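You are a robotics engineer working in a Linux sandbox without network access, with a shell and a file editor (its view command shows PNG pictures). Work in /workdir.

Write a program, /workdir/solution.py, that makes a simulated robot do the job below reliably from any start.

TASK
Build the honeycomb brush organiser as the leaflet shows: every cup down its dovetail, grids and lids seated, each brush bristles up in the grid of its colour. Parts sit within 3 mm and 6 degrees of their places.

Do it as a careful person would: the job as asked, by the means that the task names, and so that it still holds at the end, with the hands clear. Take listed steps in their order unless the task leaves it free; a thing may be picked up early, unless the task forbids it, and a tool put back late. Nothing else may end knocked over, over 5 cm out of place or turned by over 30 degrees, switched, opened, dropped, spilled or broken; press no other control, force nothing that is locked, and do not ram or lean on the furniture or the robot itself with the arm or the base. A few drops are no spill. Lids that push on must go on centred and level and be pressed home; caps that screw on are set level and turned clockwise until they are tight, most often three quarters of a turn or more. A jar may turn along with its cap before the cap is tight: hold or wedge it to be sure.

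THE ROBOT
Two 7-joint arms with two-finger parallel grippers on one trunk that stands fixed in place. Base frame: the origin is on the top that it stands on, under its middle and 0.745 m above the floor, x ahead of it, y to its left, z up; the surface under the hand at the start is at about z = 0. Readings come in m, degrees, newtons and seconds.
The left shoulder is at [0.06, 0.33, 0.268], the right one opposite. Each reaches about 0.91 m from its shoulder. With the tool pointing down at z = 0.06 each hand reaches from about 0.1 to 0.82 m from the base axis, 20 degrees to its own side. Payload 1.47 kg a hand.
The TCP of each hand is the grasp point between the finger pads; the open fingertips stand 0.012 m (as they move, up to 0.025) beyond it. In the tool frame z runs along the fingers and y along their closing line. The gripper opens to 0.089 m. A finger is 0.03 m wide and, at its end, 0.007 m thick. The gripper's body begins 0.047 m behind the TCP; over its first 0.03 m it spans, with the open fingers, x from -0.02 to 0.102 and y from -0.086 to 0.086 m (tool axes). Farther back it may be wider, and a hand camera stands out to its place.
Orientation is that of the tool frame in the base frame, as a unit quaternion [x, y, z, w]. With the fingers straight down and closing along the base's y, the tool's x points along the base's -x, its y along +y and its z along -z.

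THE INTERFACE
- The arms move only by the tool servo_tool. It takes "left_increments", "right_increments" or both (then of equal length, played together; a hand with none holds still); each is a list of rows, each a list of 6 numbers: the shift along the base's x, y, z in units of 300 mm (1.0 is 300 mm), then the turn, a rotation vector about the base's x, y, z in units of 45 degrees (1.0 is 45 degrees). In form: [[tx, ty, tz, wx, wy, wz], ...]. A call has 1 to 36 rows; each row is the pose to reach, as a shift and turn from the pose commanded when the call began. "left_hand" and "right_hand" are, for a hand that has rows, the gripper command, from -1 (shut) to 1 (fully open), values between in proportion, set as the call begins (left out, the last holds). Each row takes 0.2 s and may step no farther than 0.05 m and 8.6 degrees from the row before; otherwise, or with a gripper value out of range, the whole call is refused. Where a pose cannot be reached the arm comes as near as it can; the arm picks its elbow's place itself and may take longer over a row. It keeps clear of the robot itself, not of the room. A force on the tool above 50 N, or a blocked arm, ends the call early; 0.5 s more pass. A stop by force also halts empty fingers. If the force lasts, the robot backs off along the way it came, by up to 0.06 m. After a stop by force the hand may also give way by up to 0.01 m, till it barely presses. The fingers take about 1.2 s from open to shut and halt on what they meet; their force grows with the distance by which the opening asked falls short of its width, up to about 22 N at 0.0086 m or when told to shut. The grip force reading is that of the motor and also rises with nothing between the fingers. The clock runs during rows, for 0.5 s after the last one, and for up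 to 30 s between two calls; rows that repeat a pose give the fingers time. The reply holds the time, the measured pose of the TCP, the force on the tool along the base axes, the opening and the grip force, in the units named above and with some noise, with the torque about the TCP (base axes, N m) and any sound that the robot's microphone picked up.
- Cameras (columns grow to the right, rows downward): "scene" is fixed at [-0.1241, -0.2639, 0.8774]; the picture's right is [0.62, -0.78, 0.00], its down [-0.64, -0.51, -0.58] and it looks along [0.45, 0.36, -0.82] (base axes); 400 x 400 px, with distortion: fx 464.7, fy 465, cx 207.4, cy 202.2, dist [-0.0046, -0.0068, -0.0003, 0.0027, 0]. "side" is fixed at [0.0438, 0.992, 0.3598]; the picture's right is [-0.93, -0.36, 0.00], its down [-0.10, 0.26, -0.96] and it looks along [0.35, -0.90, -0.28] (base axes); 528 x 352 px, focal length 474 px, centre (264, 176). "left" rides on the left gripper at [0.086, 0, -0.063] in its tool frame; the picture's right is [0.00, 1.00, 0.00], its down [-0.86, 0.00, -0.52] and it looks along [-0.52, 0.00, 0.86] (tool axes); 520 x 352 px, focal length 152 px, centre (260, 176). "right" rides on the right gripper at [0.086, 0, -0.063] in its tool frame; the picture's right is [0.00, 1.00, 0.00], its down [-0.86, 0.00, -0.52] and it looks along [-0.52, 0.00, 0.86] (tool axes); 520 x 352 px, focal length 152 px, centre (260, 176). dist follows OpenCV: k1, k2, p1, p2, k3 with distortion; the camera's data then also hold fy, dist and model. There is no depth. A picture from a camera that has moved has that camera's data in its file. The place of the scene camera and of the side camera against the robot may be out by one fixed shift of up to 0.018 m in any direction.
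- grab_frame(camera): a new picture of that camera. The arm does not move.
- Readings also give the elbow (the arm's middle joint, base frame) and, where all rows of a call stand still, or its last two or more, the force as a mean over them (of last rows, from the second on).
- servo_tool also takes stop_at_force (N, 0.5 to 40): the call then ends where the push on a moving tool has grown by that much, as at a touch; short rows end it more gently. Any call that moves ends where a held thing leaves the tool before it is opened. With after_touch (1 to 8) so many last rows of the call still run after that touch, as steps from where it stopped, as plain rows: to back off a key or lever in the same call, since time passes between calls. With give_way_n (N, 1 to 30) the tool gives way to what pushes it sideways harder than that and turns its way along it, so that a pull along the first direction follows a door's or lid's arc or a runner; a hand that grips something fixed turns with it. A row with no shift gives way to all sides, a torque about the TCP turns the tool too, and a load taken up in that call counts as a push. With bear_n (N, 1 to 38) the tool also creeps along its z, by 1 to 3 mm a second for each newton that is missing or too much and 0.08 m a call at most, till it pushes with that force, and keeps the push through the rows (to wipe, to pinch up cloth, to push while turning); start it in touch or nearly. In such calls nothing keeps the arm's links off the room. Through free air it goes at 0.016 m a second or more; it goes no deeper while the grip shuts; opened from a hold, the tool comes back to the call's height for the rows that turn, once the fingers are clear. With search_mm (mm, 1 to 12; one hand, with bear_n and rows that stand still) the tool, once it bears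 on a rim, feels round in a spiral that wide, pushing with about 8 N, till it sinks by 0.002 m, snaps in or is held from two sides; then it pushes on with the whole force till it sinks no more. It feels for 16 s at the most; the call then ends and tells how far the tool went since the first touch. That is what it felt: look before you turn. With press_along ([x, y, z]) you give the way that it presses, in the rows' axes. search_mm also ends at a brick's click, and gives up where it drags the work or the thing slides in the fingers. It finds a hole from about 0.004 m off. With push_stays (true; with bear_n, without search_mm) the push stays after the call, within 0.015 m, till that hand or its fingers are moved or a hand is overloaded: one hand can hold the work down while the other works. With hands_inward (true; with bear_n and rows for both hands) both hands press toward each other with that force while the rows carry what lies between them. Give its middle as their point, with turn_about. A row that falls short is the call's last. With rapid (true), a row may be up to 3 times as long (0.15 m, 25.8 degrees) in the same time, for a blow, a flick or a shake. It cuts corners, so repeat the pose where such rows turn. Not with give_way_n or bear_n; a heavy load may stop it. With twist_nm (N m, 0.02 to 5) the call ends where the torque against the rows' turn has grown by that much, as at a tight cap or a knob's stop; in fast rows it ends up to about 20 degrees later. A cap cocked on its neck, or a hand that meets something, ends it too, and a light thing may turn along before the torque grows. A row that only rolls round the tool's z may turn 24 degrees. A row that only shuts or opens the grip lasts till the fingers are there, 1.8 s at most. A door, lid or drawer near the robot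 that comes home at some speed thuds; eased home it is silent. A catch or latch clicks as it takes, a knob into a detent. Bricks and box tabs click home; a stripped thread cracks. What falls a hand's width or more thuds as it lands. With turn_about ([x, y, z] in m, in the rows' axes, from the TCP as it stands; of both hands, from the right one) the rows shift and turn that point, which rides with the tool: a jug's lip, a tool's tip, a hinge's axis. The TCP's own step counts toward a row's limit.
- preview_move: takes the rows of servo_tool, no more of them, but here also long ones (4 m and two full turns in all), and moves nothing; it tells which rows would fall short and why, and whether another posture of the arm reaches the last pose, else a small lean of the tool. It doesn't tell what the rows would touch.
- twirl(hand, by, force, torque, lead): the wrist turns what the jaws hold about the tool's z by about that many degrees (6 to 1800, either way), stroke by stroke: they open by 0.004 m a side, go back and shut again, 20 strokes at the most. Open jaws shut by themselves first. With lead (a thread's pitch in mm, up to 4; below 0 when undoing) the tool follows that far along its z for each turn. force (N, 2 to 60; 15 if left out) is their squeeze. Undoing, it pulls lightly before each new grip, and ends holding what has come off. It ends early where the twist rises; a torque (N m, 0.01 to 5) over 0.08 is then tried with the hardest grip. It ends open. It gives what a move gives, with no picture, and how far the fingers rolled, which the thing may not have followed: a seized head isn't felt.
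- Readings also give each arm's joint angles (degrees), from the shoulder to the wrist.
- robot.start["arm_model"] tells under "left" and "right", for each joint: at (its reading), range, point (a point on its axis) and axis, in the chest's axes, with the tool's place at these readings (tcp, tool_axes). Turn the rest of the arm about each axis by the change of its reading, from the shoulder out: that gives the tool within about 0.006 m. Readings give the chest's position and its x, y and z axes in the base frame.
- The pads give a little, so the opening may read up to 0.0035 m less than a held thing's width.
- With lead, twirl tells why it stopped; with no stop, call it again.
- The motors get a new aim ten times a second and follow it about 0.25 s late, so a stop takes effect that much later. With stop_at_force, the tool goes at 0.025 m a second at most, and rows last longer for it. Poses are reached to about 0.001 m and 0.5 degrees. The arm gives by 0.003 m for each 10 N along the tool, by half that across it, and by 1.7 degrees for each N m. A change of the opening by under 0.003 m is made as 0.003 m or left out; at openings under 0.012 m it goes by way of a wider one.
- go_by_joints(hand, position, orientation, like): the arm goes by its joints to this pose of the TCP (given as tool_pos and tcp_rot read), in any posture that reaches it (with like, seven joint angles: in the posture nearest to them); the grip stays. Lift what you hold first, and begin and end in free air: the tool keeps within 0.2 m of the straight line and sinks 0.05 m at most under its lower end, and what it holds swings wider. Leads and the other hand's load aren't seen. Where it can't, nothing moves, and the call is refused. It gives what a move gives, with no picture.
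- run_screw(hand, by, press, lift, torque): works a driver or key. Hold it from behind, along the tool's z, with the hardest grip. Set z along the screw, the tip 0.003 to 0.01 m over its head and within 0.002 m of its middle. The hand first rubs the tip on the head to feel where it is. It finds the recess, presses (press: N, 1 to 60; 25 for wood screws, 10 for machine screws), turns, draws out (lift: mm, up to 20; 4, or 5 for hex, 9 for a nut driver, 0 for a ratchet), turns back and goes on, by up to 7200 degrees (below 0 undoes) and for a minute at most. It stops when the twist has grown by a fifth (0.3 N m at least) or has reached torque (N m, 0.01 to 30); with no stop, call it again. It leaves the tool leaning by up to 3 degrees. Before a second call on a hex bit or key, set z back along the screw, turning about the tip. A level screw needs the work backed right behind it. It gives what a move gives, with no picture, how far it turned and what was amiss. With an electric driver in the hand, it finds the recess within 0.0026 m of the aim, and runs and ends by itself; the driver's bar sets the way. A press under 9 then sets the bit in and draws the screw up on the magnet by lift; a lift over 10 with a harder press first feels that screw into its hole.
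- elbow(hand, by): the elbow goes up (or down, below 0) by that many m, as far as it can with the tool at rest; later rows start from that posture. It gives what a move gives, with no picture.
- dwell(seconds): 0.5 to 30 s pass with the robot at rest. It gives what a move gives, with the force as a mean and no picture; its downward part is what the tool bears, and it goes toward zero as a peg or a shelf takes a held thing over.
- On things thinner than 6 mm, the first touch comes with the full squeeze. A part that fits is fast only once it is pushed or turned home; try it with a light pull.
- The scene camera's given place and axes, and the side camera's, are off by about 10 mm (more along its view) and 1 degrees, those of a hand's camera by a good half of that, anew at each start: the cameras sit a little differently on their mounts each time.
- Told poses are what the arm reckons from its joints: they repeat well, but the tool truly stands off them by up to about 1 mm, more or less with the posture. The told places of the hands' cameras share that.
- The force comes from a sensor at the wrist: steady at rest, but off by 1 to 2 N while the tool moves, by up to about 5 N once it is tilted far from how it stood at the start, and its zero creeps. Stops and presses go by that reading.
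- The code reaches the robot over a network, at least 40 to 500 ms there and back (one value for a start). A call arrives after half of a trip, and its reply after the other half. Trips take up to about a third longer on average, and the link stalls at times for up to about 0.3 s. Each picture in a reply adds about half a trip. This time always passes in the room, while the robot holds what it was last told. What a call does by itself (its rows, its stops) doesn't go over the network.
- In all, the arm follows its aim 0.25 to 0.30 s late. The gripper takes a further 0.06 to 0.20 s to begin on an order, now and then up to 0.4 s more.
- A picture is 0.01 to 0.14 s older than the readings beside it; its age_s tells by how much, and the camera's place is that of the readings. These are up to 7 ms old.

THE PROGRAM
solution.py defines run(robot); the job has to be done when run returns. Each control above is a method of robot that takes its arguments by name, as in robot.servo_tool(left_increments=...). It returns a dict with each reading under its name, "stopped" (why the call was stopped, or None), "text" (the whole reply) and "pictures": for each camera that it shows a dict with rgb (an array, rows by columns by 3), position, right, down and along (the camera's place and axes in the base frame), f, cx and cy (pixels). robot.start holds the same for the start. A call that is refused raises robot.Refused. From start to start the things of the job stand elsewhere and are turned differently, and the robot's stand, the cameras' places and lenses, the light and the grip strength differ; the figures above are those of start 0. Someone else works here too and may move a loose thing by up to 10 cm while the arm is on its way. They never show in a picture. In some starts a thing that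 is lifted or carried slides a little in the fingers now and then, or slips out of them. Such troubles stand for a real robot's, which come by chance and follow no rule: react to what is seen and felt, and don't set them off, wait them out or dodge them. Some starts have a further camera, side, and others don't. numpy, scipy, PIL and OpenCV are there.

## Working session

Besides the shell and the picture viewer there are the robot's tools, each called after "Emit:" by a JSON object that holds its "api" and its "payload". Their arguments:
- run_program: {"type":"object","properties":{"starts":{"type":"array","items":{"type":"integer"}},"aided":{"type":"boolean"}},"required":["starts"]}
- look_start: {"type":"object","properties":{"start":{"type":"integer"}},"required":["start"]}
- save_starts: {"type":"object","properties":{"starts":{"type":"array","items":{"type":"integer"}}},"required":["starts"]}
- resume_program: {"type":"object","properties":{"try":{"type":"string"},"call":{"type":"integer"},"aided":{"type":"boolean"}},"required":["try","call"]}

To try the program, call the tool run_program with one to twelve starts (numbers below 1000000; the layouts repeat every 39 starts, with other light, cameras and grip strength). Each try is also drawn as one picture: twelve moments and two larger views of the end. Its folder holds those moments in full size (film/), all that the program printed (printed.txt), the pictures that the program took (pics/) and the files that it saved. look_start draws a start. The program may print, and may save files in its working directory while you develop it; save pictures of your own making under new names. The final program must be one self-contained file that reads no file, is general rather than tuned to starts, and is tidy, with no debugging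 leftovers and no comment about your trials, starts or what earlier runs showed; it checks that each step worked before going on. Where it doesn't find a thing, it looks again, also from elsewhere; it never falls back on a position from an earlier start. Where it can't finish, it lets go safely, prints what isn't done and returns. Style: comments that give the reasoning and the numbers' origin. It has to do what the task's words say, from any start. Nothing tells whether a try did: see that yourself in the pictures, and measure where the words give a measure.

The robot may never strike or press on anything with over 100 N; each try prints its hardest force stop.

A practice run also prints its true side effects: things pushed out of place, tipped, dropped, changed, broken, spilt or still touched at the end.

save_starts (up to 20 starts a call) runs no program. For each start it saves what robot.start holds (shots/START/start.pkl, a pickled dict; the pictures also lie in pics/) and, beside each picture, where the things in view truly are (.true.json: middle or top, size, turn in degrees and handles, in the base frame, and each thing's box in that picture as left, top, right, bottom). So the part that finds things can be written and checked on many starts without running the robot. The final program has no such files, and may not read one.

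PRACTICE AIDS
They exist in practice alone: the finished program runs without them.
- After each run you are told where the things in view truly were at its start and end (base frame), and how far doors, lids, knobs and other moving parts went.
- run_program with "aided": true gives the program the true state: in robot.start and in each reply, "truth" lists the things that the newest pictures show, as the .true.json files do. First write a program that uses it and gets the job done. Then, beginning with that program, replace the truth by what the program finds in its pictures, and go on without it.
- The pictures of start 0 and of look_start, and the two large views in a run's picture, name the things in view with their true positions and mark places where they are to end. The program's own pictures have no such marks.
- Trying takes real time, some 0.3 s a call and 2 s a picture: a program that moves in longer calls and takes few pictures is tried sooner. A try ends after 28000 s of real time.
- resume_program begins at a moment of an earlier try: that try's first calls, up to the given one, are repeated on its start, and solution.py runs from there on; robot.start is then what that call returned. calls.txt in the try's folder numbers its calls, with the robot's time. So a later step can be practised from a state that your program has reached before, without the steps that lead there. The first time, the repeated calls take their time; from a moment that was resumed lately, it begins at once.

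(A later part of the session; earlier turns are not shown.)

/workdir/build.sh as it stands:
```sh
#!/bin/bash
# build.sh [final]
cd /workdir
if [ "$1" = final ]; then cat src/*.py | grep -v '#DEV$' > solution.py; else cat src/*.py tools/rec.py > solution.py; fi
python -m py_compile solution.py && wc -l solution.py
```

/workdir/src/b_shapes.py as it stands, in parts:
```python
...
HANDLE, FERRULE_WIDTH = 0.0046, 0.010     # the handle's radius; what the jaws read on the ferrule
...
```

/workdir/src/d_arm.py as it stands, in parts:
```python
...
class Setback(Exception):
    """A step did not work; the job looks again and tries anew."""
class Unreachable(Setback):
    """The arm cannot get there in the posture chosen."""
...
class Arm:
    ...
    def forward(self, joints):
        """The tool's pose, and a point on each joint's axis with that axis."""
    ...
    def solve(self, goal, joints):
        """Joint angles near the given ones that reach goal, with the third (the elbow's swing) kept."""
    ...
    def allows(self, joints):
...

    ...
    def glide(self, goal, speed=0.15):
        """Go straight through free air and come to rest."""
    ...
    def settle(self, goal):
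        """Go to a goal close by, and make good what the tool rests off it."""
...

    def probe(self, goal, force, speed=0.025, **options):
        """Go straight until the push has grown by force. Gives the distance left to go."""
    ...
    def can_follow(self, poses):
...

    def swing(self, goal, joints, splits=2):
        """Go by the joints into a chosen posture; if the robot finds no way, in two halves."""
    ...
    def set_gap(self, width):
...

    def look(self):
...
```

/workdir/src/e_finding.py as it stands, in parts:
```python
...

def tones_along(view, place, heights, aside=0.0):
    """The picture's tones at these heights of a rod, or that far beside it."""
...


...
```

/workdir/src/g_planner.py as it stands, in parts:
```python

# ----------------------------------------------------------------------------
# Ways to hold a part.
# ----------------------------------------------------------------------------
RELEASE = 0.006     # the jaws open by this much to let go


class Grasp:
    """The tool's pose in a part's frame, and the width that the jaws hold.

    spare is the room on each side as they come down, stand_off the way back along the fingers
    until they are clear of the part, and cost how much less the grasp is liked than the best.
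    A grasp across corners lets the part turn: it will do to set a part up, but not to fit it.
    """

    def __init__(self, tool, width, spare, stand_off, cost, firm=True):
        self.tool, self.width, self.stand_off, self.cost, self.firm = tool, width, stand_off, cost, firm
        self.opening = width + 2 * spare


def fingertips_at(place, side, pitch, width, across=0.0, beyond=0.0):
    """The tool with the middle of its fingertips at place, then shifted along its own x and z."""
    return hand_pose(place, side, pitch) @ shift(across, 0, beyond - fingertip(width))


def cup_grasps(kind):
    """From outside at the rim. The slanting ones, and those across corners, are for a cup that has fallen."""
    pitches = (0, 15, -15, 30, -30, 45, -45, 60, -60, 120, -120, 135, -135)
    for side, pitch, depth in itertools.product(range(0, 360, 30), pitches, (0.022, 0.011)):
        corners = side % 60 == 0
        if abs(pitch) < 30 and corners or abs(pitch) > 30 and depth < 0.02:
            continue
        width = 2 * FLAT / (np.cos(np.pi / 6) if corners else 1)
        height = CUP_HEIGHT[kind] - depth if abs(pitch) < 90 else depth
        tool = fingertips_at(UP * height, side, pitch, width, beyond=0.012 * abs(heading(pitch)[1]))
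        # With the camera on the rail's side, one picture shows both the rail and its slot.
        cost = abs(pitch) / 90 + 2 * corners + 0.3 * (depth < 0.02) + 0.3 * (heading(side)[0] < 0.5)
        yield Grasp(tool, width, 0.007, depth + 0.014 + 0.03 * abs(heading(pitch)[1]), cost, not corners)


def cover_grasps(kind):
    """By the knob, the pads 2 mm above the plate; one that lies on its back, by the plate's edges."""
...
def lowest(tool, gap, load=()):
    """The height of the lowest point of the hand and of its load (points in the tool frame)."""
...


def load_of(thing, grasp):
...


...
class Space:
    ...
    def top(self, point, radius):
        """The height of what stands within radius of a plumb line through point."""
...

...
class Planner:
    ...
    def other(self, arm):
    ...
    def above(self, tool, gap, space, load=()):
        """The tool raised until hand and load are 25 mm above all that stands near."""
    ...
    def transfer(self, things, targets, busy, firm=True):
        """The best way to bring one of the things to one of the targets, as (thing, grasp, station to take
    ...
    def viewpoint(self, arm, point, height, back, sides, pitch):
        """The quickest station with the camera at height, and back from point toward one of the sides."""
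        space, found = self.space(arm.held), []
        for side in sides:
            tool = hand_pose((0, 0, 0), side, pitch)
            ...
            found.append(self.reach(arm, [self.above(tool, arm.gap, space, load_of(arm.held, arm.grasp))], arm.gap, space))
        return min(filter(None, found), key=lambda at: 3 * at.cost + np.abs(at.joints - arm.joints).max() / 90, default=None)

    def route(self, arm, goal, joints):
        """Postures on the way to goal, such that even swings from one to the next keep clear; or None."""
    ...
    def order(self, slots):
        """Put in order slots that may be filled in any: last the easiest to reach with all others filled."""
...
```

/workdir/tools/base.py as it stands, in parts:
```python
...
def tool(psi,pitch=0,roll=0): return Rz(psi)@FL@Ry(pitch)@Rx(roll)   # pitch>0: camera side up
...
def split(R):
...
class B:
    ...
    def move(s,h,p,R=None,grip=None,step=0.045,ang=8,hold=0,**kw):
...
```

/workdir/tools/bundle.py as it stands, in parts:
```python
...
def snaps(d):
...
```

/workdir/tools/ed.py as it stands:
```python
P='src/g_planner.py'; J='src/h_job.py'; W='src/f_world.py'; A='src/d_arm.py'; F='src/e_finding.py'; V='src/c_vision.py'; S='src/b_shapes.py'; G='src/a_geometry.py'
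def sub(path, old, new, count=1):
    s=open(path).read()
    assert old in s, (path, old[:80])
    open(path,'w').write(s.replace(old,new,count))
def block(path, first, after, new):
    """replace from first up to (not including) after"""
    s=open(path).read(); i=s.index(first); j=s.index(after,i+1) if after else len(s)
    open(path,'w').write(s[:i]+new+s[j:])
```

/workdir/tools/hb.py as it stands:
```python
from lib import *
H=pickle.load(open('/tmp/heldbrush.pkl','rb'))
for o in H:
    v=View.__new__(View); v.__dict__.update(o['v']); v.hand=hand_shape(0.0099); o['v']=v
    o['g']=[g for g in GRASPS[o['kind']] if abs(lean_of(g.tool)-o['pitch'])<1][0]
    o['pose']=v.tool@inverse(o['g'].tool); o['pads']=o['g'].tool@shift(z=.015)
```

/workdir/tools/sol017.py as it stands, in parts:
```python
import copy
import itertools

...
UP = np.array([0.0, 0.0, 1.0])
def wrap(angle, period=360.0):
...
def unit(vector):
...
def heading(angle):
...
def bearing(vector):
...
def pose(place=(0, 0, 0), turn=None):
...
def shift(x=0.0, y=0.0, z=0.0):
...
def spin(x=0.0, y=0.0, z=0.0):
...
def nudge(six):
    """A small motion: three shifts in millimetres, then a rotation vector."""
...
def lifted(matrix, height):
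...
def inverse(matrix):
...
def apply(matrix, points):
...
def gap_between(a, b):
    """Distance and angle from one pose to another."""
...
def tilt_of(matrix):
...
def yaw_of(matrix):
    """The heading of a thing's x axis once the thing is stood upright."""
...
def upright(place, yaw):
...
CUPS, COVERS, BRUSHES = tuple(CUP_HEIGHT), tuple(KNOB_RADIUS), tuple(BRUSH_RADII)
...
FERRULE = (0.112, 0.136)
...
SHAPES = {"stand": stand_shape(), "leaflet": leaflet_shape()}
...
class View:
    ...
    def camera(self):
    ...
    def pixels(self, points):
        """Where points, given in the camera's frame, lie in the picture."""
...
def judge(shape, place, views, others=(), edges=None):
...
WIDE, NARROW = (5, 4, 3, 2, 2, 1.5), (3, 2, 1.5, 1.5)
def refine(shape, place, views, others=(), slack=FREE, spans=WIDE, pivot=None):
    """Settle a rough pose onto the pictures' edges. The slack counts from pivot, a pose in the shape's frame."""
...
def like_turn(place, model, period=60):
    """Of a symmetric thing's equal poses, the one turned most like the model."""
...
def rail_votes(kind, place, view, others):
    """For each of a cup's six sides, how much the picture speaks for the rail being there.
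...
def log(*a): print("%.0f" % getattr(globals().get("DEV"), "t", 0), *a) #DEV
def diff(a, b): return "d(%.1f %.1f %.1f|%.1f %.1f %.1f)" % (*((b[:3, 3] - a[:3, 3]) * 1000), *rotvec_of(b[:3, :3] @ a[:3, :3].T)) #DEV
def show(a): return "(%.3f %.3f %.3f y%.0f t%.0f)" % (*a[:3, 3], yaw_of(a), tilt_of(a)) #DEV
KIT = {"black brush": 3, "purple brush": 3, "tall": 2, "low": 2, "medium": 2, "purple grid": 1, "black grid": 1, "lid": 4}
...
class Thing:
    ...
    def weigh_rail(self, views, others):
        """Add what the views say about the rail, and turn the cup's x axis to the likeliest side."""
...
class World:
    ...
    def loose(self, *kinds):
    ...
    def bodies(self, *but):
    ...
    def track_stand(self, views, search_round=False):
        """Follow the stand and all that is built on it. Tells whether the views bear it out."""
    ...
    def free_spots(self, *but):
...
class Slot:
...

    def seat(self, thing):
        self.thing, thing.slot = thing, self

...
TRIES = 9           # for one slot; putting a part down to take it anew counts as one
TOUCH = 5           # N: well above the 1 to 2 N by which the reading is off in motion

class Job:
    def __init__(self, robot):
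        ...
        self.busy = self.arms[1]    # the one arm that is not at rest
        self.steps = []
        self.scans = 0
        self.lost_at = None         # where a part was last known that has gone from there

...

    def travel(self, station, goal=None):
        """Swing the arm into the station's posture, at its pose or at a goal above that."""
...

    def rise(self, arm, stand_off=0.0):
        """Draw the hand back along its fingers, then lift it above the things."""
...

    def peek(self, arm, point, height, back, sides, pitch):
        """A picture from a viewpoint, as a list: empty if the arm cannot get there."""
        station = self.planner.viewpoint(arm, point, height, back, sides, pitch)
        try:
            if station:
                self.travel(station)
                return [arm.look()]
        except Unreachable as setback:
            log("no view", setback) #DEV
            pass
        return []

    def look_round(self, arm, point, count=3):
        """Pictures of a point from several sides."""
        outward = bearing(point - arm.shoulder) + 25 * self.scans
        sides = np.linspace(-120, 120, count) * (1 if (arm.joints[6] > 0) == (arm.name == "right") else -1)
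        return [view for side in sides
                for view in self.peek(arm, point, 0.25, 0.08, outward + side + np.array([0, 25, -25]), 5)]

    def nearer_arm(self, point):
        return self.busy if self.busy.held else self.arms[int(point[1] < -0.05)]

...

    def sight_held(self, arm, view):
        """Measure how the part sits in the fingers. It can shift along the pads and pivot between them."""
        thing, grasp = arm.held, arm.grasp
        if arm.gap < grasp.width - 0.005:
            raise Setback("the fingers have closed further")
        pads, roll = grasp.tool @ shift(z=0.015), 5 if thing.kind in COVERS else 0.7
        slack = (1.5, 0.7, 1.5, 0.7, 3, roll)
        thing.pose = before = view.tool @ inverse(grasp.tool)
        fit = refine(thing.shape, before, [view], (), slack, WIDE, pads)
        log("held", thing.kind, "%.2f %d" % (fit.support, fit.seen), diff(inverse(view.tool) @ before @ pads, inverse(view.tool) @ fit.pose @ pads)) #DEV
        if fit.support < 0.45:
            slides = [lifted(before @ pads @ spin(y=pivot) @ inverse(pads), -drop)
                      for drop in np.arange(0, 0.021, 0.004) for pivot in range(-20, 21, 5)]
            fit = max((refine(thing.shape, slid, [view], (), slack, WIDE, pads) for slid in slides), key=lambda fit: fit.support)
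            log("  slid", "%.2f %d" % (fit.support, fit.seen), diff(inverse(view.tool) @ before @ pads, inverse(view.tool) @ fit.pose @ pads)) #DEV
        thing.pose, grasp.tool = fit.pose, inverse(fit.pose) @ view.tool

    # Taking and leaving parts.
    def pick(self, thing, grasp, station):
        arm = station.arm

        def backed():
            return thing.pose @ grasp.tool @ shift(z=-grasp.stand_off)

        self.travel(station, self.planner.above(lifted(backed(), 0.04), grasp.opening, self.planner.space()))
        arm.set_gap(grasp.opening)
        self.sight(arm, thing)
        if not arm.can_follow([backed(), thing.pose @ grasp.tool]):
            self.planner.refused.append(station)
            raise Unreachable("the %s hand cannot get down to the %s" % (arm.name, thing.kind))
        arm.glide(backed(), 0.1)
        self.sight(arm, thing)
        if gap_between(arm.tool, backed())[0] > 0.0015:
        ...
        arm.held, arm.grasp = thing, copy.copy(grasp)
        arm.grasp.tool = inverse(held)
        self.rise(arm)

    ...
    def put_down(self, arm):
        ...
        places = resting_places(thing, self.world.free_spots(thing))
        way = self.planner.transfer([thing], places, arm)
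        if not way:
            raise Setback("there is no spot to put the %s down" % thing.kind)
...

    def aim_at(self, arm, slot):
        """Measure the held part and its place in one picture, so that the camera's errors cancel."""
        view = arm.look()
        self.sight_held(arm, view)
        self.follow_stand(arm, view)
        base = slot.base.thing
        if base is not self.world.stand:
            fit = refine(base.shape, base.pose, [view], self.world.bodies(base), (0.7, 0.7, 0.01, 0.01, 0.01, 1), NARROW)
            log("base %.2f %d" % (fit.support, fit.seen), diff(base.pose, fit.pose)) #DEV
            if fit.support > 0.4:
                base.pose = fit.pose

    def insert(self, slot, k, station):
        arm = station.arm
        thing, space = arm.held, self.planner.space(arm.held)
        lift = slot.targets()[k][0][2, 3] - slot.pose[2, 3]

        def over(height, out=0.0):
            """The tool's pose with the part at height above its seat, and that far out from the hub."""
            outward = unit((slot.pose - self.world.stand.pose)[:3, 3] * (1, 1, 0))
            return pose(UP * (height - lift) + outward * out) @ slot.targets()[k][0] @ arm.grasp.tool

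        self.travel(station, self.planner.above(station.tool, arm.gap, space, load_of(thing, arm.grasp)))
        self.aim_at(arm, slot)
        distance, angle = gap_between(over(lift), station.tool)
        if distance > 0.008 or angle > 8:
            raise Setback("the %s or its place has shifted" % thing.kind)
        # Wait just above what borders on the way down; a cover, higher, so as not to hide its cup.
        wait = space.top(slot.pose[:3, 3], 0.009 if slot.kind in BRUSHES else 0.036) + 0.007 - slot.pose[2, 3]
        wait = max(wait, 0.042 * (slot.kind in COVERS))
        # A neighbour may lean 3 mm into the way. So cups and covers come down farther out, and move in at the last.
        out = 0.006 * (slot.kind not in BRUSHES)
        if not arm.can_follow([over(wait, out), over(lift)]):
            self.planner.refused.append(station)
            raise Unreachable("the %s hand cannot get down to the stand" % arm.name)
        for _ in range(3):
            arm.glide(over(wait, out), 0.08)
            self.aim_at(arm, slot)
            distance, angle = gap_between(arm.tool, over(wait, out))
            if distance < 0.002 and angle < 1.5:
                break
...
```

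```bash
cd /workdir && ./py - <<'EOF'
from ed import *
block(F,'def tones_along(',None,'''# ----------------------------------------------------------------------------
# A part in the fingers: it can shift along the pads and pivot between them.
# ----------------------------------------------------------------------------
def fit_held(shape, view, tool, roll):
    """Fit a cup or cover that was taken with the tool at this pose in its frame. Tells also whether it has slid.

    A knob lets its cover turn by roll degrees or so.
    """
    expected, pads = view.tool @ inverse(tool), tool @ shift(z=0.015)
    fit = refine(shape, expected, [view], (), (1, 0.7, 0.7, 0.7, 1.5, roll), WIDE, pads)
    starts = [lifted(expected @ pads @ nudge((along, 0, 0, 0, pivot, 0)) @ inverse(pads), -drop)
              for along, drop, pivot in itertools.product((-5, 0, 5), (0, 0.005, 0.01, 0.015), (-12, 0, 12))]
    slid = max((refine(shape, start, [view], (), (2, 0.7, 2, 0.7, 5, roll), WIDE + NARROW, pads) for start in starts),
               key=lambda fit: fit.support)
    log("  free", "%.2f > %.2f %d" % (fit.support, slid.support, slid.seen), diff(inverse(view.tool) @ expected @ pads, inverse(view.tool) @ slid.pose @ pads)) #DEV
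    return (slid, True) if slid.support > max(fit.support + 0.1, 0.4) else (fit, False)


def tones_along(view, place, heights, aside=0.0):
    """The picture's tones at these heights of a rod, or that far beside it."""
    across = unit(np.cross(place[:3, 2], view.camera[:3, 3] - place[:3, 3]))
    spots = view.pixels(apply(inverse(view.camera), apply(place, np.outer(heights, UP)) + aside * across))
    return cv2.remap(view.tones, np.float32(spots[None]), None, cv2.INTER_LINEAR, borderMode=cv2.BORDER_REPLICATE)[0]


def ferrule_shift(view, place):
    """By how much a held brush's ferrule begins higher than its pose says: where the colour turns warm."""
    heights = FERRULE[0] + np.arange(-0.035, 0.015, 0.00025)
    red, _, blue = sum(tones_along(view, place, heights, aside) for aside in (-0.0025, 0, 0.0025)).T
    seen = heights[20 + np.convolve((red - blue) / (red + blue), np.repeat([1, -1], 20), "valid").argmax()]
    eye = apply(inverse(place), view.camera[:3, 3])
    return seen + (eye[2] - seen) * HANDLE / np.hypot(*eye[:2]) - FERRULE[0]    # that edge is on the rod's near side


def tip_shift(view, place):
    """The same for the handle's end; or None if it does not stand out from all that is round it."""
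    heights = np.arange(0.08, -0.05, -0.00025)
    tones = [tones_along(view, place, heights, aside) for aside in (0, -0.0065, 0.0065)]
    core, left, right = np.linalg.norm(tones - np.median(tones[0][heights > 0.05], axis=0), axis=2)
    # Against the handle's own tone, its shading stays under 30, a grid of its colour under 65, the table near 120.
    first = np.argmax((core > 32) & (heights < 0.05))
    contrast = core[first:first + 20].max()
    if not first or contrast < 65:
        return None
    end = first - 8 + np.argmax(core[first - 8:] > contrast / 2)
    if min(np.median(side[end - 32:end]) for side in (left, right)) < 65:
        return None
    return heights[end] + 0.0005    # a rounded end, seen aslant, looks half a millimetre longer


def fit_held_brush(shape, view, tool):
    """A held brush slides and pivots in a plane with the camera, where its outline shows neither.
    The ferrule's edge tells the one and the tip the other. Gives the pose and tip_shift."""
    pivot = pose(UP * 0.122, tool[:3, :3])
    place = refine(shape, view.tool @ inverse(tool), [view], (), (0.01, 1, 0.01, 1, 0.01, 1), WIDE, pivot).pose
    slide = ferrule_shift(view, place)
    if abs(slide) > 0.002:      # below that, the height at which it was taken is the surer
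        place = place @ shift(z=slide)
    tip, eye = tip_shift(view, place), view.camera[:3, 3]
    log("  brush slide %.1f tip" % (slide * 1000), tip and round(tip * 1000, 1)) #DEV
    if tip is not None:
        sight = unit(apply(place, UP * tip) - eye)
        place = max((place @ pivot @ spin(y=angle) @ inverse(pivot) for angle in np.arange(-25, 25, 0.1)),
                    key=lambda turned_so: unit(turned_so[:3, 3] - eye) @ sight)
    return place, tip
''')

sub(P,'''        """The quickest station with the camera at height, and back from point toward one of the sides."""
        space, found = self.space(arm.held), []
''','''        """The quickest easy station with the camera at height, and back from point toward one of the sides."""
        space, found = self.space(arm.held), []
''')
sub(P,'''        return min(filter(None, found), key=lambda at: 3 * at.cost''','''        found = [at for at in found if at and at.cost < 0.8]
        return min(found, key=lambda at: 3 * at.cost''')

block(J,'    def travel(self, station, goal=None):','    def rise(','''    def move(self, arm, goal, near):
        """Swing the arm to goal, in a posture near the given one."""
        self.use(arm)
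        joints = arm.solve(goal, near)
        stops = arm.allows(joints) and self.planner.route(arm, goal, joints)
        log("travel", arm.name, show(goal), np.round(joints).astype(int).tolist() if stops else None, stops and len(stops)) #DEV
        if not stops:
            raise Unreachable("the %s arm has no clear way to its goal" % arm.name)
        for stop in stops[:-1]:
            arm.swing(arm.forward(stop)[0], stop)
        arm.swing(goal, joints)

    def travel(self, station, goal=None):
        """Go to a station, or to a goal above it; one that proves out of reach is not planned for again."""
        try:
            self.move(station.arm, station.tool if goal is None else goal, station.joints)
        except Unreachable:
            self.planner.refused.append(station)
            raise

''')
block(J,'    def peek(','    def nearer_arm(','''    def peek(self, arm, point, height, back, sides, pitch):
        """A picture from a viewpoint, as a list: empty if the arm cannot get there."""
        station = self.planner.viewpoint(arm, point, height, back, sides, pitch)
        with contextlib.suppress(Unreachable):
            if station:
                self.travel(station)
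                return [arm.look()]
        return []

    def look_round(self, arm, point, count=3):
        """Pictures of a point from several sides. The lens is wide: the hand need not come nearer than 0.26 m to its foot."""
        way = (point - arm.shoulder) * (1, 1, 0)
        point = point + unit(way) * max(0, 0.26 - np.linalg.norm(way))
        outward = bearing(way) + 25 * (self.scans % 3)
        sides = np.linspace(-120, 120, count) * (1 if (arm.joints[6] > 0) == (arm.name == "right") else -1)
        return [view for side in sides
                for view in self.peek(arm, point, 0.25, 0.08, outward + side + np.array([0, 25, -25]), 5)]

''')
sub(G,'import copy\n','import contextlib\nimport copy\n')
block(J,'    def sight_held(','    # Taking and leaving parts.','''    def sight_held(self, arm, view):
        """Measure how the part sits in the fingers. Tells whether that is sure: a brush's tip has to show where it was expected."""
        thing, grasp, sure = arm.held, arm.grasp, True
        if arm.gap < grasp.width - 0.005:
            raise Setback("the fingers have closed further")
        before = view.tool @ inverse(grasp.taken) #DEV
        if thing.kind in BRUSHES:
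            thing.pose, tip = fit_held_brush(thing.shape, view, grasp.tool)
            sure = tip is not None and abs(tip) < 0.002
        else:
            # Each fit starts anew from how the part was taken, so that the pictures' errors do not add up.
            fit, slid = fit_held(thing.shape, view, grasp.taken, 5 if thing.kind in COVERS else 0.7)
            thing.pose = fit.pose
            if slid:
                grasp.taken = inverse(fit.pose) @ view.tool
                log("slid") #DEV
        log("held", thing.kind, diff(inverse(view.tool) @ before, inverse(view.tool) @ thing.pose), truly(thing)) #DEV
        grasp.tool = inverse(thing.pose) @ view.tool
        return sure

    def show_tip(self, arm):
        """Hold a brush at other places until its tip stands out against what lies behind it."""
        start, joints = arm.aim, arm.joints
        aside = np.cross(UP, start[:3, 0])
        for rise, across in ((0.04, 0), (0.02, 0.05), (0.02, -0.05), (0.08, 0), (0.06, 0.1), (0.06, -0.1)):
            with contextlib.suppress(Unreachable):
                self.move(arm, pose(UP * rise + unit(aside) * across) @ start, joints)
                if self.sight_held(arm, arm.look()):
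                    break
        self.move(arm, start, joints)

''')
sub(J,'''        arm.grasp.tool = inverse(held)
''','''        arm.grasp.tool = arm.grasp.taken = inverse(held)
''')
sub(J,'''        way = self.planner.transfer([thing], places, arm)
''','''        way = self.planner.transfer([thing], places, arm, firm=False)
''')
block(J,'    def aim_at(',None,'''    def aim_at(self, arm, slot):
        """Measure the held part and its place in one picture, so that the camera's errors cancel."""
        view = arm.look()
        sure = self.sight_held(arm, view)
        self.follow_stand(arm, view)
        base = slot.base.thing
        if base is not self.world.stand:
            fit = refine(base.shape, base.pose, [view], self.world.bodies(base), (0.7, 0.7, 0.01, 0.01, 0.01, 1), NARROW)
            log("base %.2f %d" % (fit.support, fit.seen), diff(base.pose, fit.pose)) #DEV
            if fit.support > 0.4:
                base.pose = fit.pose
        return sure

    def insert(self, slot, k, station, misses):
        arm = station.arm
        thing, space = arm.held, self.planner.space(arm.held)
        lift = slot.targets()[k][0][2, 3] - slot.pose[2, 3]

        def over(height, out=0.0):
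            """The tool's pose with the part at height above its seat, and that far out from the hub."""
            outward = unit((slot.pose - self.world.stand.pose)[:3, 3] * (1, 1, 0))
            return pose(UP * (height - lift) + outward * out) @ slot.targets()[k][0] @ arm.grasp.tool

        def check_plan():
            distance, angle = gap_between(over(lift), station.tool)
            if distance > 0.008 or angle > 8:
                raise Setback("the %s or its place has shifted" % thing.kind)

        self.travel(station, self.planner.above(station.tool, arm.gap, space, load_of(thing, arm.grasp)))
        if not self.aim_at(arm, slot):
            self.show_tip(arm)
        check_plan()
        # Wait just above what borders on the way down; a cover, higher, so as not to hide its cup.
        wait = space.top(slot.pose[:3, 3], 0.009 if slot.kind in BRUSHES else 0.036) + 0.007 - slot.pose[2, 3]
        wait = max(wait, 0.042 * (slot.kind in COVERS))
        # A neighbour may lean 3 mm into the way. So cups and covers come down farther out, and move in at the last.
        out = 0.006 * (slot.kind not in BRUSHES)
        if not arm.can_follow([over(wait, out), over(lift)]):
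            self.planner.refused.append(station)
            raise Unreachable("the %s hand cannot get down to the stand" % arm.name)
        for _ in range(3):
            arm.glide(over(wait, out), 0.08)
            self.aim_at(arm, slot)
            check_plan()
            distance, angle = gap_between(arm.tool, over(wait, out))
            if distance < 0.002 and angle < 1.5:
                break
        entry = slot.depth + 0.006
        if arm.probe(over(entry, out), TOUCH) > 0.004:
            raise Setback("something is in the way of the %s" % thing.kind)
        for aside in slot.feelers(unit((over(0, 1) - over(0))[:3, 3]), arm.aim[:3, 0], misses):
            arm.settle(pose(aside) @ over(entry))
            log("entry", np.round(aside * 1000, 1), diff(over(entry), arm.tool), arm.force) #DEV
            if (self.lower_brush if slot.kind in BRUSHES else self.push_home)(arm, slot, over(lift)):
                break
            arm.glide(lifted(arm.aim, over(entry)[2, 3] - arm.aim[2, 3]))
        else:
            raise Setback("the %s does not find its way in" % thing.kind)
        self.let_go(arm)
        view = arm.look()
        self.follow_stand(arm, view)
        # Taking a part out again is the greater risk, so one picture alone does not condemn it.
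        if not (self.is_seated(thing, slot, [view]) or self.is_seated(thing, slot, self.look_round(arm, thing.middle))):
            self.lose(thing, "is not seated")
        slot.seat(thing)

    def push_home(self, arm, slot, seat):
        """Lower a cup or cover until it bears, with the tool about at seat. False if it does not enter."""
        def short():
            return arm.tool[2, 3] - seat[2, 3]

        def height():
            return (arm.tool @ inverse(arm.grasp.tool))[2, 3] - slot.pose[2, 3]

        def lower(force, **options):
            arm.probe(lifted(arm.aim, seat[2, 3] - beyond - arm.aim[2, 3]), force, **options)
            log("lower", force, diff(seat, arm.tool), arm.force) #DEV

        # One camera judges heights to 3 mm. So aim that far past the seat, unless the part is to be let go above it.
        beyond = 0.003 * (height() - short() < 0.005)
        lower(TOUCH)
        if height() > slot.depth - 0.003:
            lower(2 * TOUCH)        # enough for a chamfer to push a cup along its play
        if height() > slot.depth - 0.003:
            return False
        # What has entered and rubs is pushed harder, the hand yielding sideways so that it does not bind.
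        if short() > 0.0015 or slot.kind in COVERS:
            lower(12, give_way_n=2)
        if short() > 0.003:
            lower(25, give_way_n=2)
        if short() > 0.0045 or np.linalg.norm((arm.tool - seat)[:2, 3]) > 0.004:
            raise Setback("the %s does not go down into its place" % slot.kind)
        return True

    def lower_brush(self, arm, slot, seat):
        """Lower a brush to just over the cup's floor. False if it lands on the grid instead."""
        def lower(height, *touch, **options):
            arm.probe(lifted(arm.aim, seat[2, 3] + height - arm.aim[2, 3]), *touch, **options)
            log("lower", touch, diff(seat, arm.tool), arm.force) #DEV
            return arm.tool[2, 3] - seat[2, 3] - height < 0.004

        # A stop takes 0.25 s. At 8 mm a second the push stays so light that the brush does not pivot in the fingers.
        if not lower(slot.depth - 0.009, 3, 0.008):
            return False
        if not (lower(0.003, TOUCH) or lower(0.003, 2 * TOUCH, give_way_n=1.5)):
            raise Setback("the %s does not go down into its place" % slot.kind)
        return True

    def is_seated(self, thing, slot, views):
        """Measure a part against its place. Once in, its fit holds it within 1.5 mm, and the pictures add up to 2.5 mm."""
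        others = self.world.bodies(thing)
        # It lies anywhere between where it was let go and its seat.
        fall = thing.pose[2, 3] - slot.pose[2, 3]
        fits = [refine(thing.shape, lifted(thing.pose, -drop), views, others, (2, 2, 3, 3, 3, 0.01 if thing.kind in BRUSHES else 3))
                for drop in np.linspace(fall, 0, int(abs(fall) / 0.004) + 1)]
        fit = max(fits, key=lambda fit: fit.support)
        fit.pose, middle = like_turn(fit.pose, slot.pose, slot.period), shift(*thing.shape.middle * UP)
        distance, angle = gap_between(fit.pose @ middle, slot.pose @ middle)
        angle = tilt_of(fit.pose) if thing.kind in BRUSHES else angle
        log("seated?", thing.kind, "%.2f %d" % (fit.support, fit.seen), diff(slot.pose @ middle, fit.pose @ middle)) #DEV
        if fit.support < 0.3 or distance > 0.004 or angle > 5:
            return False
        if thing.kind in CUPS:      # a rail that shows on an outer side is not in the dovetail
            votes = sum(rail_votes(thing.kind, fit.pose, view, others) for view in views)
            log("rail after", votes.round().astype(int).tolist()) #DEV
            if votes[2:5].max() > RAIL_MARGIN:
                return False
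        level = pose((*fit.pose[:2, 3], slot.pose[2, 3]), slot.pose[:3, :3])
        thing.pose = refine(thing.shape, level, views, others, (1.5, 1.5, 0.01, 0.01, 0.01, 2), NARROW).pose
        return True

    # The order of work.
    def in_the_way(self, slot):
        """Loose parts that lie in a slot or over it."""
        reach = 0.012 if slot.kind in BRUSHES else 0.036
        return [thing for thing in self.world.loose() if thing is not self.busy.held
                and np.hypot(*(thing.skin - slot.pose[:3, 3]).T[:2]).min() < reach]

    def fetch(self, slot):
        """Take a part for the slot; failing that, one that has to be put elsewhere first."""
        if self.lost_at is not None:
            point, self.lost_at = self.lost_at, None
            self.search_near(point)
        if not self.world.loose(slot.kind):
            self.search_table([slot.kind])
        parts, blockers = self.world.loose(slot.kind), self.in_the_way(slot)
        if not parts:
            raise Setback("no %s is in sight" % slot.kind)
        for cup in parts if slot.kind in CUPS else ():
            if cup.rail_votes[0] - cup.rail_votes[1:].max() < RAIL_MARGIN:
                cup.weigh_rail(self.look_round(self.nearer_arm(cup.middle), cup.middle), self.world.bodies(cup))
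                log("more rail", cup.rail_votes.round().astype(int).tolist()) #DEV
        way = self.planner.transfer([part for part in parts if set(blockers) <= {part}], slot.targets(), self.busy)
        neighbours = [thing for thing in self.world.loose(*CUPS, *COVERS) if thing not in parts
                      and min(np.linalg.norm(thing.middle - part.middle) for part in parts) < 0.1]
        for thing in blockers + parts + neighbours:
            places = resting_places(thing, self.world.free_spots(thing)) if not way else None
            way = way or self.planner.transfer([thing], places, self.busy, firm=False)
        if not way:
            self.search_near(parts[0].middle)
            raise Setback("no grasp fits a %s" % slot.kind)
        thing, grasp, station, _, end = way
        log("PICK", thing.kind, show(thing.pose), station.arm.name, "grasp", show(grasp.tool @ spin(x=180)), "cost %.1f %.1f %.1f" % (grasp.cost, station.cost, end.cost), "F" * int(station.joints[5] < 0), "to", show(end.tool @ inverse(grasp.tool))) #DEV
        self.pick(thing, grasp, station)

    def deliver(self, slot, misses):
        """Fit the held part. Where that is not on, or has failed again and again, put it down to take it anew."""
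        arm = self.busy
        way = (arm.held.kind == slot.kind and misses < 4 and not self.in_the_way(slot)
               and self.planner.transfer([arm.held], slot.targets(), arm))
        if way:
            self.insert(slot, way[3], way[4], misses)
        else:
            self.put_down(arm)

    def recover(self):
        """After a setback: learn whether the hand still holds its part, and lift it clear."""
        arm = self.busy
        if arm.held:
            arm.set_gap(0)
            if arm.gap < 0.004:
                self.world.things.remove(arm.held)
                self.lost_at, arm.held = arm.tool[:3, 3], None
                print("The part has slipped out of the fingers.")
        self.rise(arm)

    def attempt(self, step):
        try:
            step()
            return True
        except Setback as setback:
            print("Setback: %s." % setback)
            self.count = getattr(self, "count", 0) + 1 #DEV
            if self.count > 14: raise SystemError("dev abort") #DEV
        try:
            self.recover()
        except Setback as setback:
            print("Setback: %s." % setback)
        return False

    def fill(self, slot):
        misses = 0
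        for _ in range(TRIES):
            if slot.thing or not slot.base.thing:
                return
            if not self.busy.held:
                misses = 0
                self.attempt(lambda: self.fetch(slot))
            if self.busy.held:
                misses += not self.attempt(lambda: self.deliver(slot, misses))

    def slots(self):
        return [slot for step in self.steps for slot in step]

    def inspect(self):
        """Look the organiser over from all round, and take up again what is out of its place."""
        middle = self.world.stand.pose[:3, 3]
        views = self.look_round(self.arms[0], middle, 4)
        if not (self.world.track_stand(views) or self.world.track_stand(views, search_round=True)):
            raise Setback("the stand is not where it was")
        self.doubtful = []
        for slot in reversed(self.slots()):
            thing = slot.thing
            if (thing and judge(thing.shape, thing.pose, views, self.world.bodies(thing)).seen > 25
                    and not self.is_seated(thing, slot, views)):
                if any(other.thing and other.base is slot for other in self.slots()):
                    self.doubtful.append(slot)      # it carries others, which sit well
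                else:
                    slot.vacate()
                    self.world.things.remove(thing)
                    self.lost_at = middle

    def empty_hand(self):
        """Put down what is held; failing a good spot, right where the hand is, by touch."""
        arm = self.busy
        for _ in range(2):
            if arm.held:
                self.attempt(lambda: self.put_down(arm))
        if arm.held:
            arm.probe(lifted(arm.aim, -lowest(arm.aim, arm.gap, load_of(arm.held, arm.grasp))), 3)
            self.let_go(arm)

    def work(self):
        for self.scans in range(3):
            if self.attempt(self.survey):
                break
        for _ in range(ROUNDS if self.steps else 0):
            for step in self.steps:
                for slot in self.planner.order([slot for slot in step if slot.base.thing and not slot.thing]):
                    self.fill(slot)
            self.attempt(self.empty_hand)
            self.attempt(self.inspect)
            if all(slot.thing for slot in self.slots()):
                break

    def finish(self):
        self.attempt(self.empty_hand)
        self.attempt(lambda: self.travel(self.planner.rests[self.busy]))
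        undone = [slot.kind for slot in self.slots() if not slot.thing or slot in self.doubtful]
        if not self.steps:
            print("Not done: nothing is built, as the stand or the leaflet was not found.")
        elif undone:
            print("Not done: these parts are not in their places: %s." % ", ".join(undone))
        else:
            print("Done: all 18 parts are in their places.")


def run(robot):
    job = Job(robot)
    global JOB; JOB = job #DEV
    try:
        job.work()
    finally:
        job.count = -9 #DEV
        job.finish()
''')
sub(J,'''    def seat(self, thing):''','''    def feelers(self, outward, ahead, misses):
        """The offsets at which to try for the opening, given the ways out from the hub and toward the camera."""
        if self.kind in BRUSHES:
            # A hole takes a tip from 3.3 mm off. After a first miss it is better to measure the tip again.
            return [heading(bearing(ahead) + side) * 0.0035 * (k > 0) for k, side in enumerate((0, 0, 180, 90, 270)[:5 if misses else 1])]
        # A cup is not tried farther out, where its rail would pass the slot by.
        sides = (0, 180, 90, 270) if self.kind in CUPS else (0, 0, 120, 240, 60, 180, 300)
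        return [heading(bearing(outward) + side) * 0.0018 * (k > 0) for k, side in enumerate(sides)]

    def seat(self, thing):''')
sub(J,'''TOUCH = 5 ''','''ROUNDS = 3          # of building and inspecting
RAIL_MARGIN = 10    # in rail votes: a rail in full view earns about that much from one picture
TOUCH = 5 ''')
sub(J,'''        self.steps = []
''','''        self.steps, self.doubtful = [], []
''')
sub(W,'''def show(a):''','''def truly(thing): return DEV.truly(thing) if hasattr(globals().get("DEV"), "f") else "" #DEV
def show(a):''')
EOF
cat > tools/rec.py <<'EOF'


# ---- development only: record every call ----
import pickle as _pk, time as _tm, traceback as _tb
_NAMES={'tall':'tall','medium':'medium','low':'low','lid':'lid','black brush grid':'black grid','purple brush grid':'purple grid','black eye':'black brush','purple cheek':'purple brush','stand':'stand'}
def _kind(t): return ([v for k,v in _NAMES.items() if k in t['name']]+[None])[0]
def _centre(kind,place): return apply(place,(.0031 if kind in CUPS else 0,0,SHAPES[kind].middle[2]))
class _Rec:
    def __init__(s,robot):
        s._r=robot; s.start=robot.start; s.Refused=robot.Refused; s.f=open('calls.pkl','wb'); s.n=0; s.t=0; s.truth=None; s.last={}
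        _pk.dump(('start',{},dict(robot.start,pictures={c:dict(p) for c,p in robot.start['pictures'].items()})),s.f)
    def truly(s,thing):
        c=[t for t in s.truth or () if _kind(t)==thing.kind]
        if not c: return ''
        m=_centre(thing.kind,thing.pose); t=min(c,key=lambda t:np.linalg.norm(m-t['centre']))
        e=JOB.busy.tool[:3,:3].T@(np.array(t['centre'])-m)*1000
        return 'TRUE(%.1f %.1f %.1f t%d/%.1f)'%(*e,t['tilt'],tilt_of(thing.pose))
    def __getattr__(s,name):
        def call(**k):
            try: r=getattr(s._r,name)(**k)
            except s.Refused as e:
                _pk.dump((name,k,{'refused':str(e)}),s.f); s.f.flush(); print('   REFUSED',name,str(e)[:300]); raise
            s.n+=1; s.t=r.get('time',s.t); s.truth=r.get('truth',s.truth); extra={}
            if name=='grab_frame':
                a=[a for a in JOB.arms if a.name==k['camera']][0]
                extra['snap']=dict(held=a.held and a.held.kind,grasp=a.held and a.grasp.tool.copy(),taken=a.held and a.grasp.taken.copy(),err=a.camera_error.copy(),
                    things=[(t.kind,t.pose.copy(),bool(t.slot)) for t in JOB.world.things if t is not a.held and t.kind!='rack'])
                if s.truth: s.views=getattr(s,'views',[])[-3:]+[s.truth]
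            _pk.dump((name,k,dict(r,pictures={c:dict(p) for c,p in (r.get('pictures') or {}).items()},**extra)),s.f); s.f.flush()
            if r.get('stopped') and 'as much as was asked' not in r['stopped']: print('   STOP',s.n,name,r['stopped'][:200])
            for l in r.get('text','').split('\n'):
                if 'sound' in l or 'heard' in l or 'thud' in l: print('   SOUND',s.n,l[:200])
            return r
        return call
    def verdict(s):
        T={(t['name'],tuple(t['centre'])):t for tr in getattr(s,'views',[]) for t in tr}.values()
        st=[t for t in T if _kind(t)=='stand']
        if not st or not JOB.world.stand: return
        P=like_turn(upright(np.array(st[-1]['centre'])*(1,1,0),st[-1]['yaw']),JOB.world.stand.pose); out=[]
        def nominal(slot): return P if slot.base is None else nominal(slot.base)@slot.offset
        for slot in JOB.slots():
            N=nominal(slot); m=_centre(slot.kind,N); c=[t for t in T if _kind(t)==slot.kind]
            if not c: out.append(slot.kind+'?'); continue
            t=min(c,key=lambda t:np.linalg.norm(m-t['centre'])); e=(t['centre']-m)*1000
            dy=0 if slot.kind in BRUSHES else wrap(t['yaw']-yaw_of(N)-180*(slot.kind in CUPS),slot.period)
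            out.append('%s %.1f,%.0f t%d y%.0f'%(''.join(w[0] for w in slot.kind.split()) if ' ' in slot.kind else slot.kind[:2],np.hypot(*e[:2]),e[2],t['tilt'],dy))
        print('VERDICT',' | '.join(out))
_run=run
def run(robot):
    t=_tm.time(); c=_tm.process_time(); rec=_Rec(robot)
    global DEV; DEV=rec
    try: _run(rec); rec.verdict()
    except SystemError: print('DEV ABORT')
    except Exception: print('CRASH',_tb.format_exc())
    finally: print('calls',rec.n,'sim',rec.t,'real',round(_tm.time()-t),'cpu',round(_tm.process_time()-c))
EOF
./build.sh && cat > /tmp/t.py <<'EOF'
from hb import *
import time
t=time.time()
for k in (0,2,4,13,20,61,72):
    o=H[k]; p,tip=fit_held_brush(SHAPES[o['kind']],o['v'],o['g'].tool); print(k,diff(o['pose'],p))
print(time.time()-t)
from bundle import snaps
C,A,S=snaps('runs/017_start5')
for s in S:
    if s['held'] and s['held'] not in BRUSHES and s['t']>370:
        t=time.time(); f,sl=fit_held(SHAPES[s['held']],s['v'],s['grasp'],5)
print(time.time()-t)
EOF
./py /tmp/t.py
```

```text
2287 solution.py
0   brush slide -0.4 tip None
0 d(-1.2 -0.5 -0.0|-0.1 0.2 -0.0)
0   brush slide 0.8 tip 1.0
2 d(0.6 1.0 0.0|0.2 -0.5 0.0)
0   brush slide 0.6 tip 3.0
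4 d(1.7 3.0 -0.0|1.1 -1.0 -0.0)
0   brush slide 1.1 tip None
13 d(-1.0 2.3 0.0|0.8 0.3 -0.0)
0   brush slide 0.1 tip -4.8
20 d(-5.1 0.4 0.1|-0.2 2.3 0.0)
0   brush slide 1.3 tip None
61 d(-1.8 -0.0 -0.0|0.0 0.0 -0.3)
0   brush slide -2.1 tip 22.0
72 d(21.5 25.1 2.5|11.6 -10.6 -0.0)
0.06803202629089355
0   free 0.59 > 0.61 87 d(-0.9 0.1 1.0|0.2 -0.9 -0.2)
0   free 0.68 > 0.73 34 d(-2.9 0.6 -0.0|0.1 1.5 -1.1)
0   free 0.76 > 0.76 34 d(-0.4 0.1 0.2|0.2 0.6 0.0)
0   free 0.58 > 0.68 42 d(-2.1 0.8 -0.4|-0.1 2.1 1.1)
0   free 0.57 > 0.71 42 d(-2.4 0.1 0.7|0.1 1.9 0.1)
0   free 0.66 > 0.69 44 d(-0.7 0.8 -1.7|-0.4 1.4 0.5)
0   free 0.62 > 0.65 43 d(0.3 -0.0 -0.6|0.0 0.6 0.0)
0   free 0.65 > 0.65 42 d(0.2 -0.1 -0.4|0.0 0.3 0.4)
0   free 0.67 > 0.70 41 d(-1.4 0.7 0.7|-0.1 -2.4 -0.1)
0   free 0.73 > 0.74 41 d(-0.1 0.1 0.2|-0.0 -0.7 -0.3)
0   free 0.59 > 0.71 34 d(-2.2 0.7 -0.6|-0.1 7.1 -0.4)
0   free 0.68 > 0.76 36 d(-2.5 0.3 0.6|0.0 2.5 0.1)
0   free 0.47 > 0.67 32 d(-3.3 0.6 -0.4|0.0 4.0 1.4)
0   free 0.59 > 0.73 32 d(-1.4 0.4 -0.6|-0.1 7.1 0.7)
0   free 0.66 > 0.76 32 d(-1.2 0.0 -0.9|-0.2 8.8 -0.2)
0   free 0.45 > 0.69 31 d(-3.4 0.6 0.6|-0.1 1.5 1.6)
0   free 0.57 > 0.71 31 d(-2.0 0.4 0.9|0.1 3.5 -2.4)
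0.13843894004821777
```

```bash
cd /workdir && ls && wc -l solution.py src/*.py && cat build.sh tools/brief.sh
```

```text
__pycache__
build.sh
pics
py
runs
shots
solution.py
src
start0
tools
v
  2287 solution.py
   102 src/a_geometry.py
   312 src/b_shapes.py
   257 src/c_vision.py
   169 src/d_arm.py
   289 src/e_finding.py
   144 src/f_world.py
   333 src/g_planner.py
   626 src/h_job.py
  4519 total
#!/bin/bash
# build.sh [final]
cd /workdir
if [ "$1" = final ]; then cat src/*.py | grep -v '#DEV$' > solution.py; else cat src/*.py tools/rec.py > solution.py; fi
python -m py_compile solution.py && wc -l solution.py
#!/bin/bash
# brief.sh dir : one line per part + setbacks
grep -E "Setback|PICK|search|put down|SOUND|STOP|slid|missing|slipped|entry [0-9]|Not done|ABORT|calls |seated\?" $1/printed.txt | sed -E 's/world stand.*missing/world missing/; s/ grasp \([^y]*/ g(/; s/ to \(.*//' | cut -c1-${2:-120}
```

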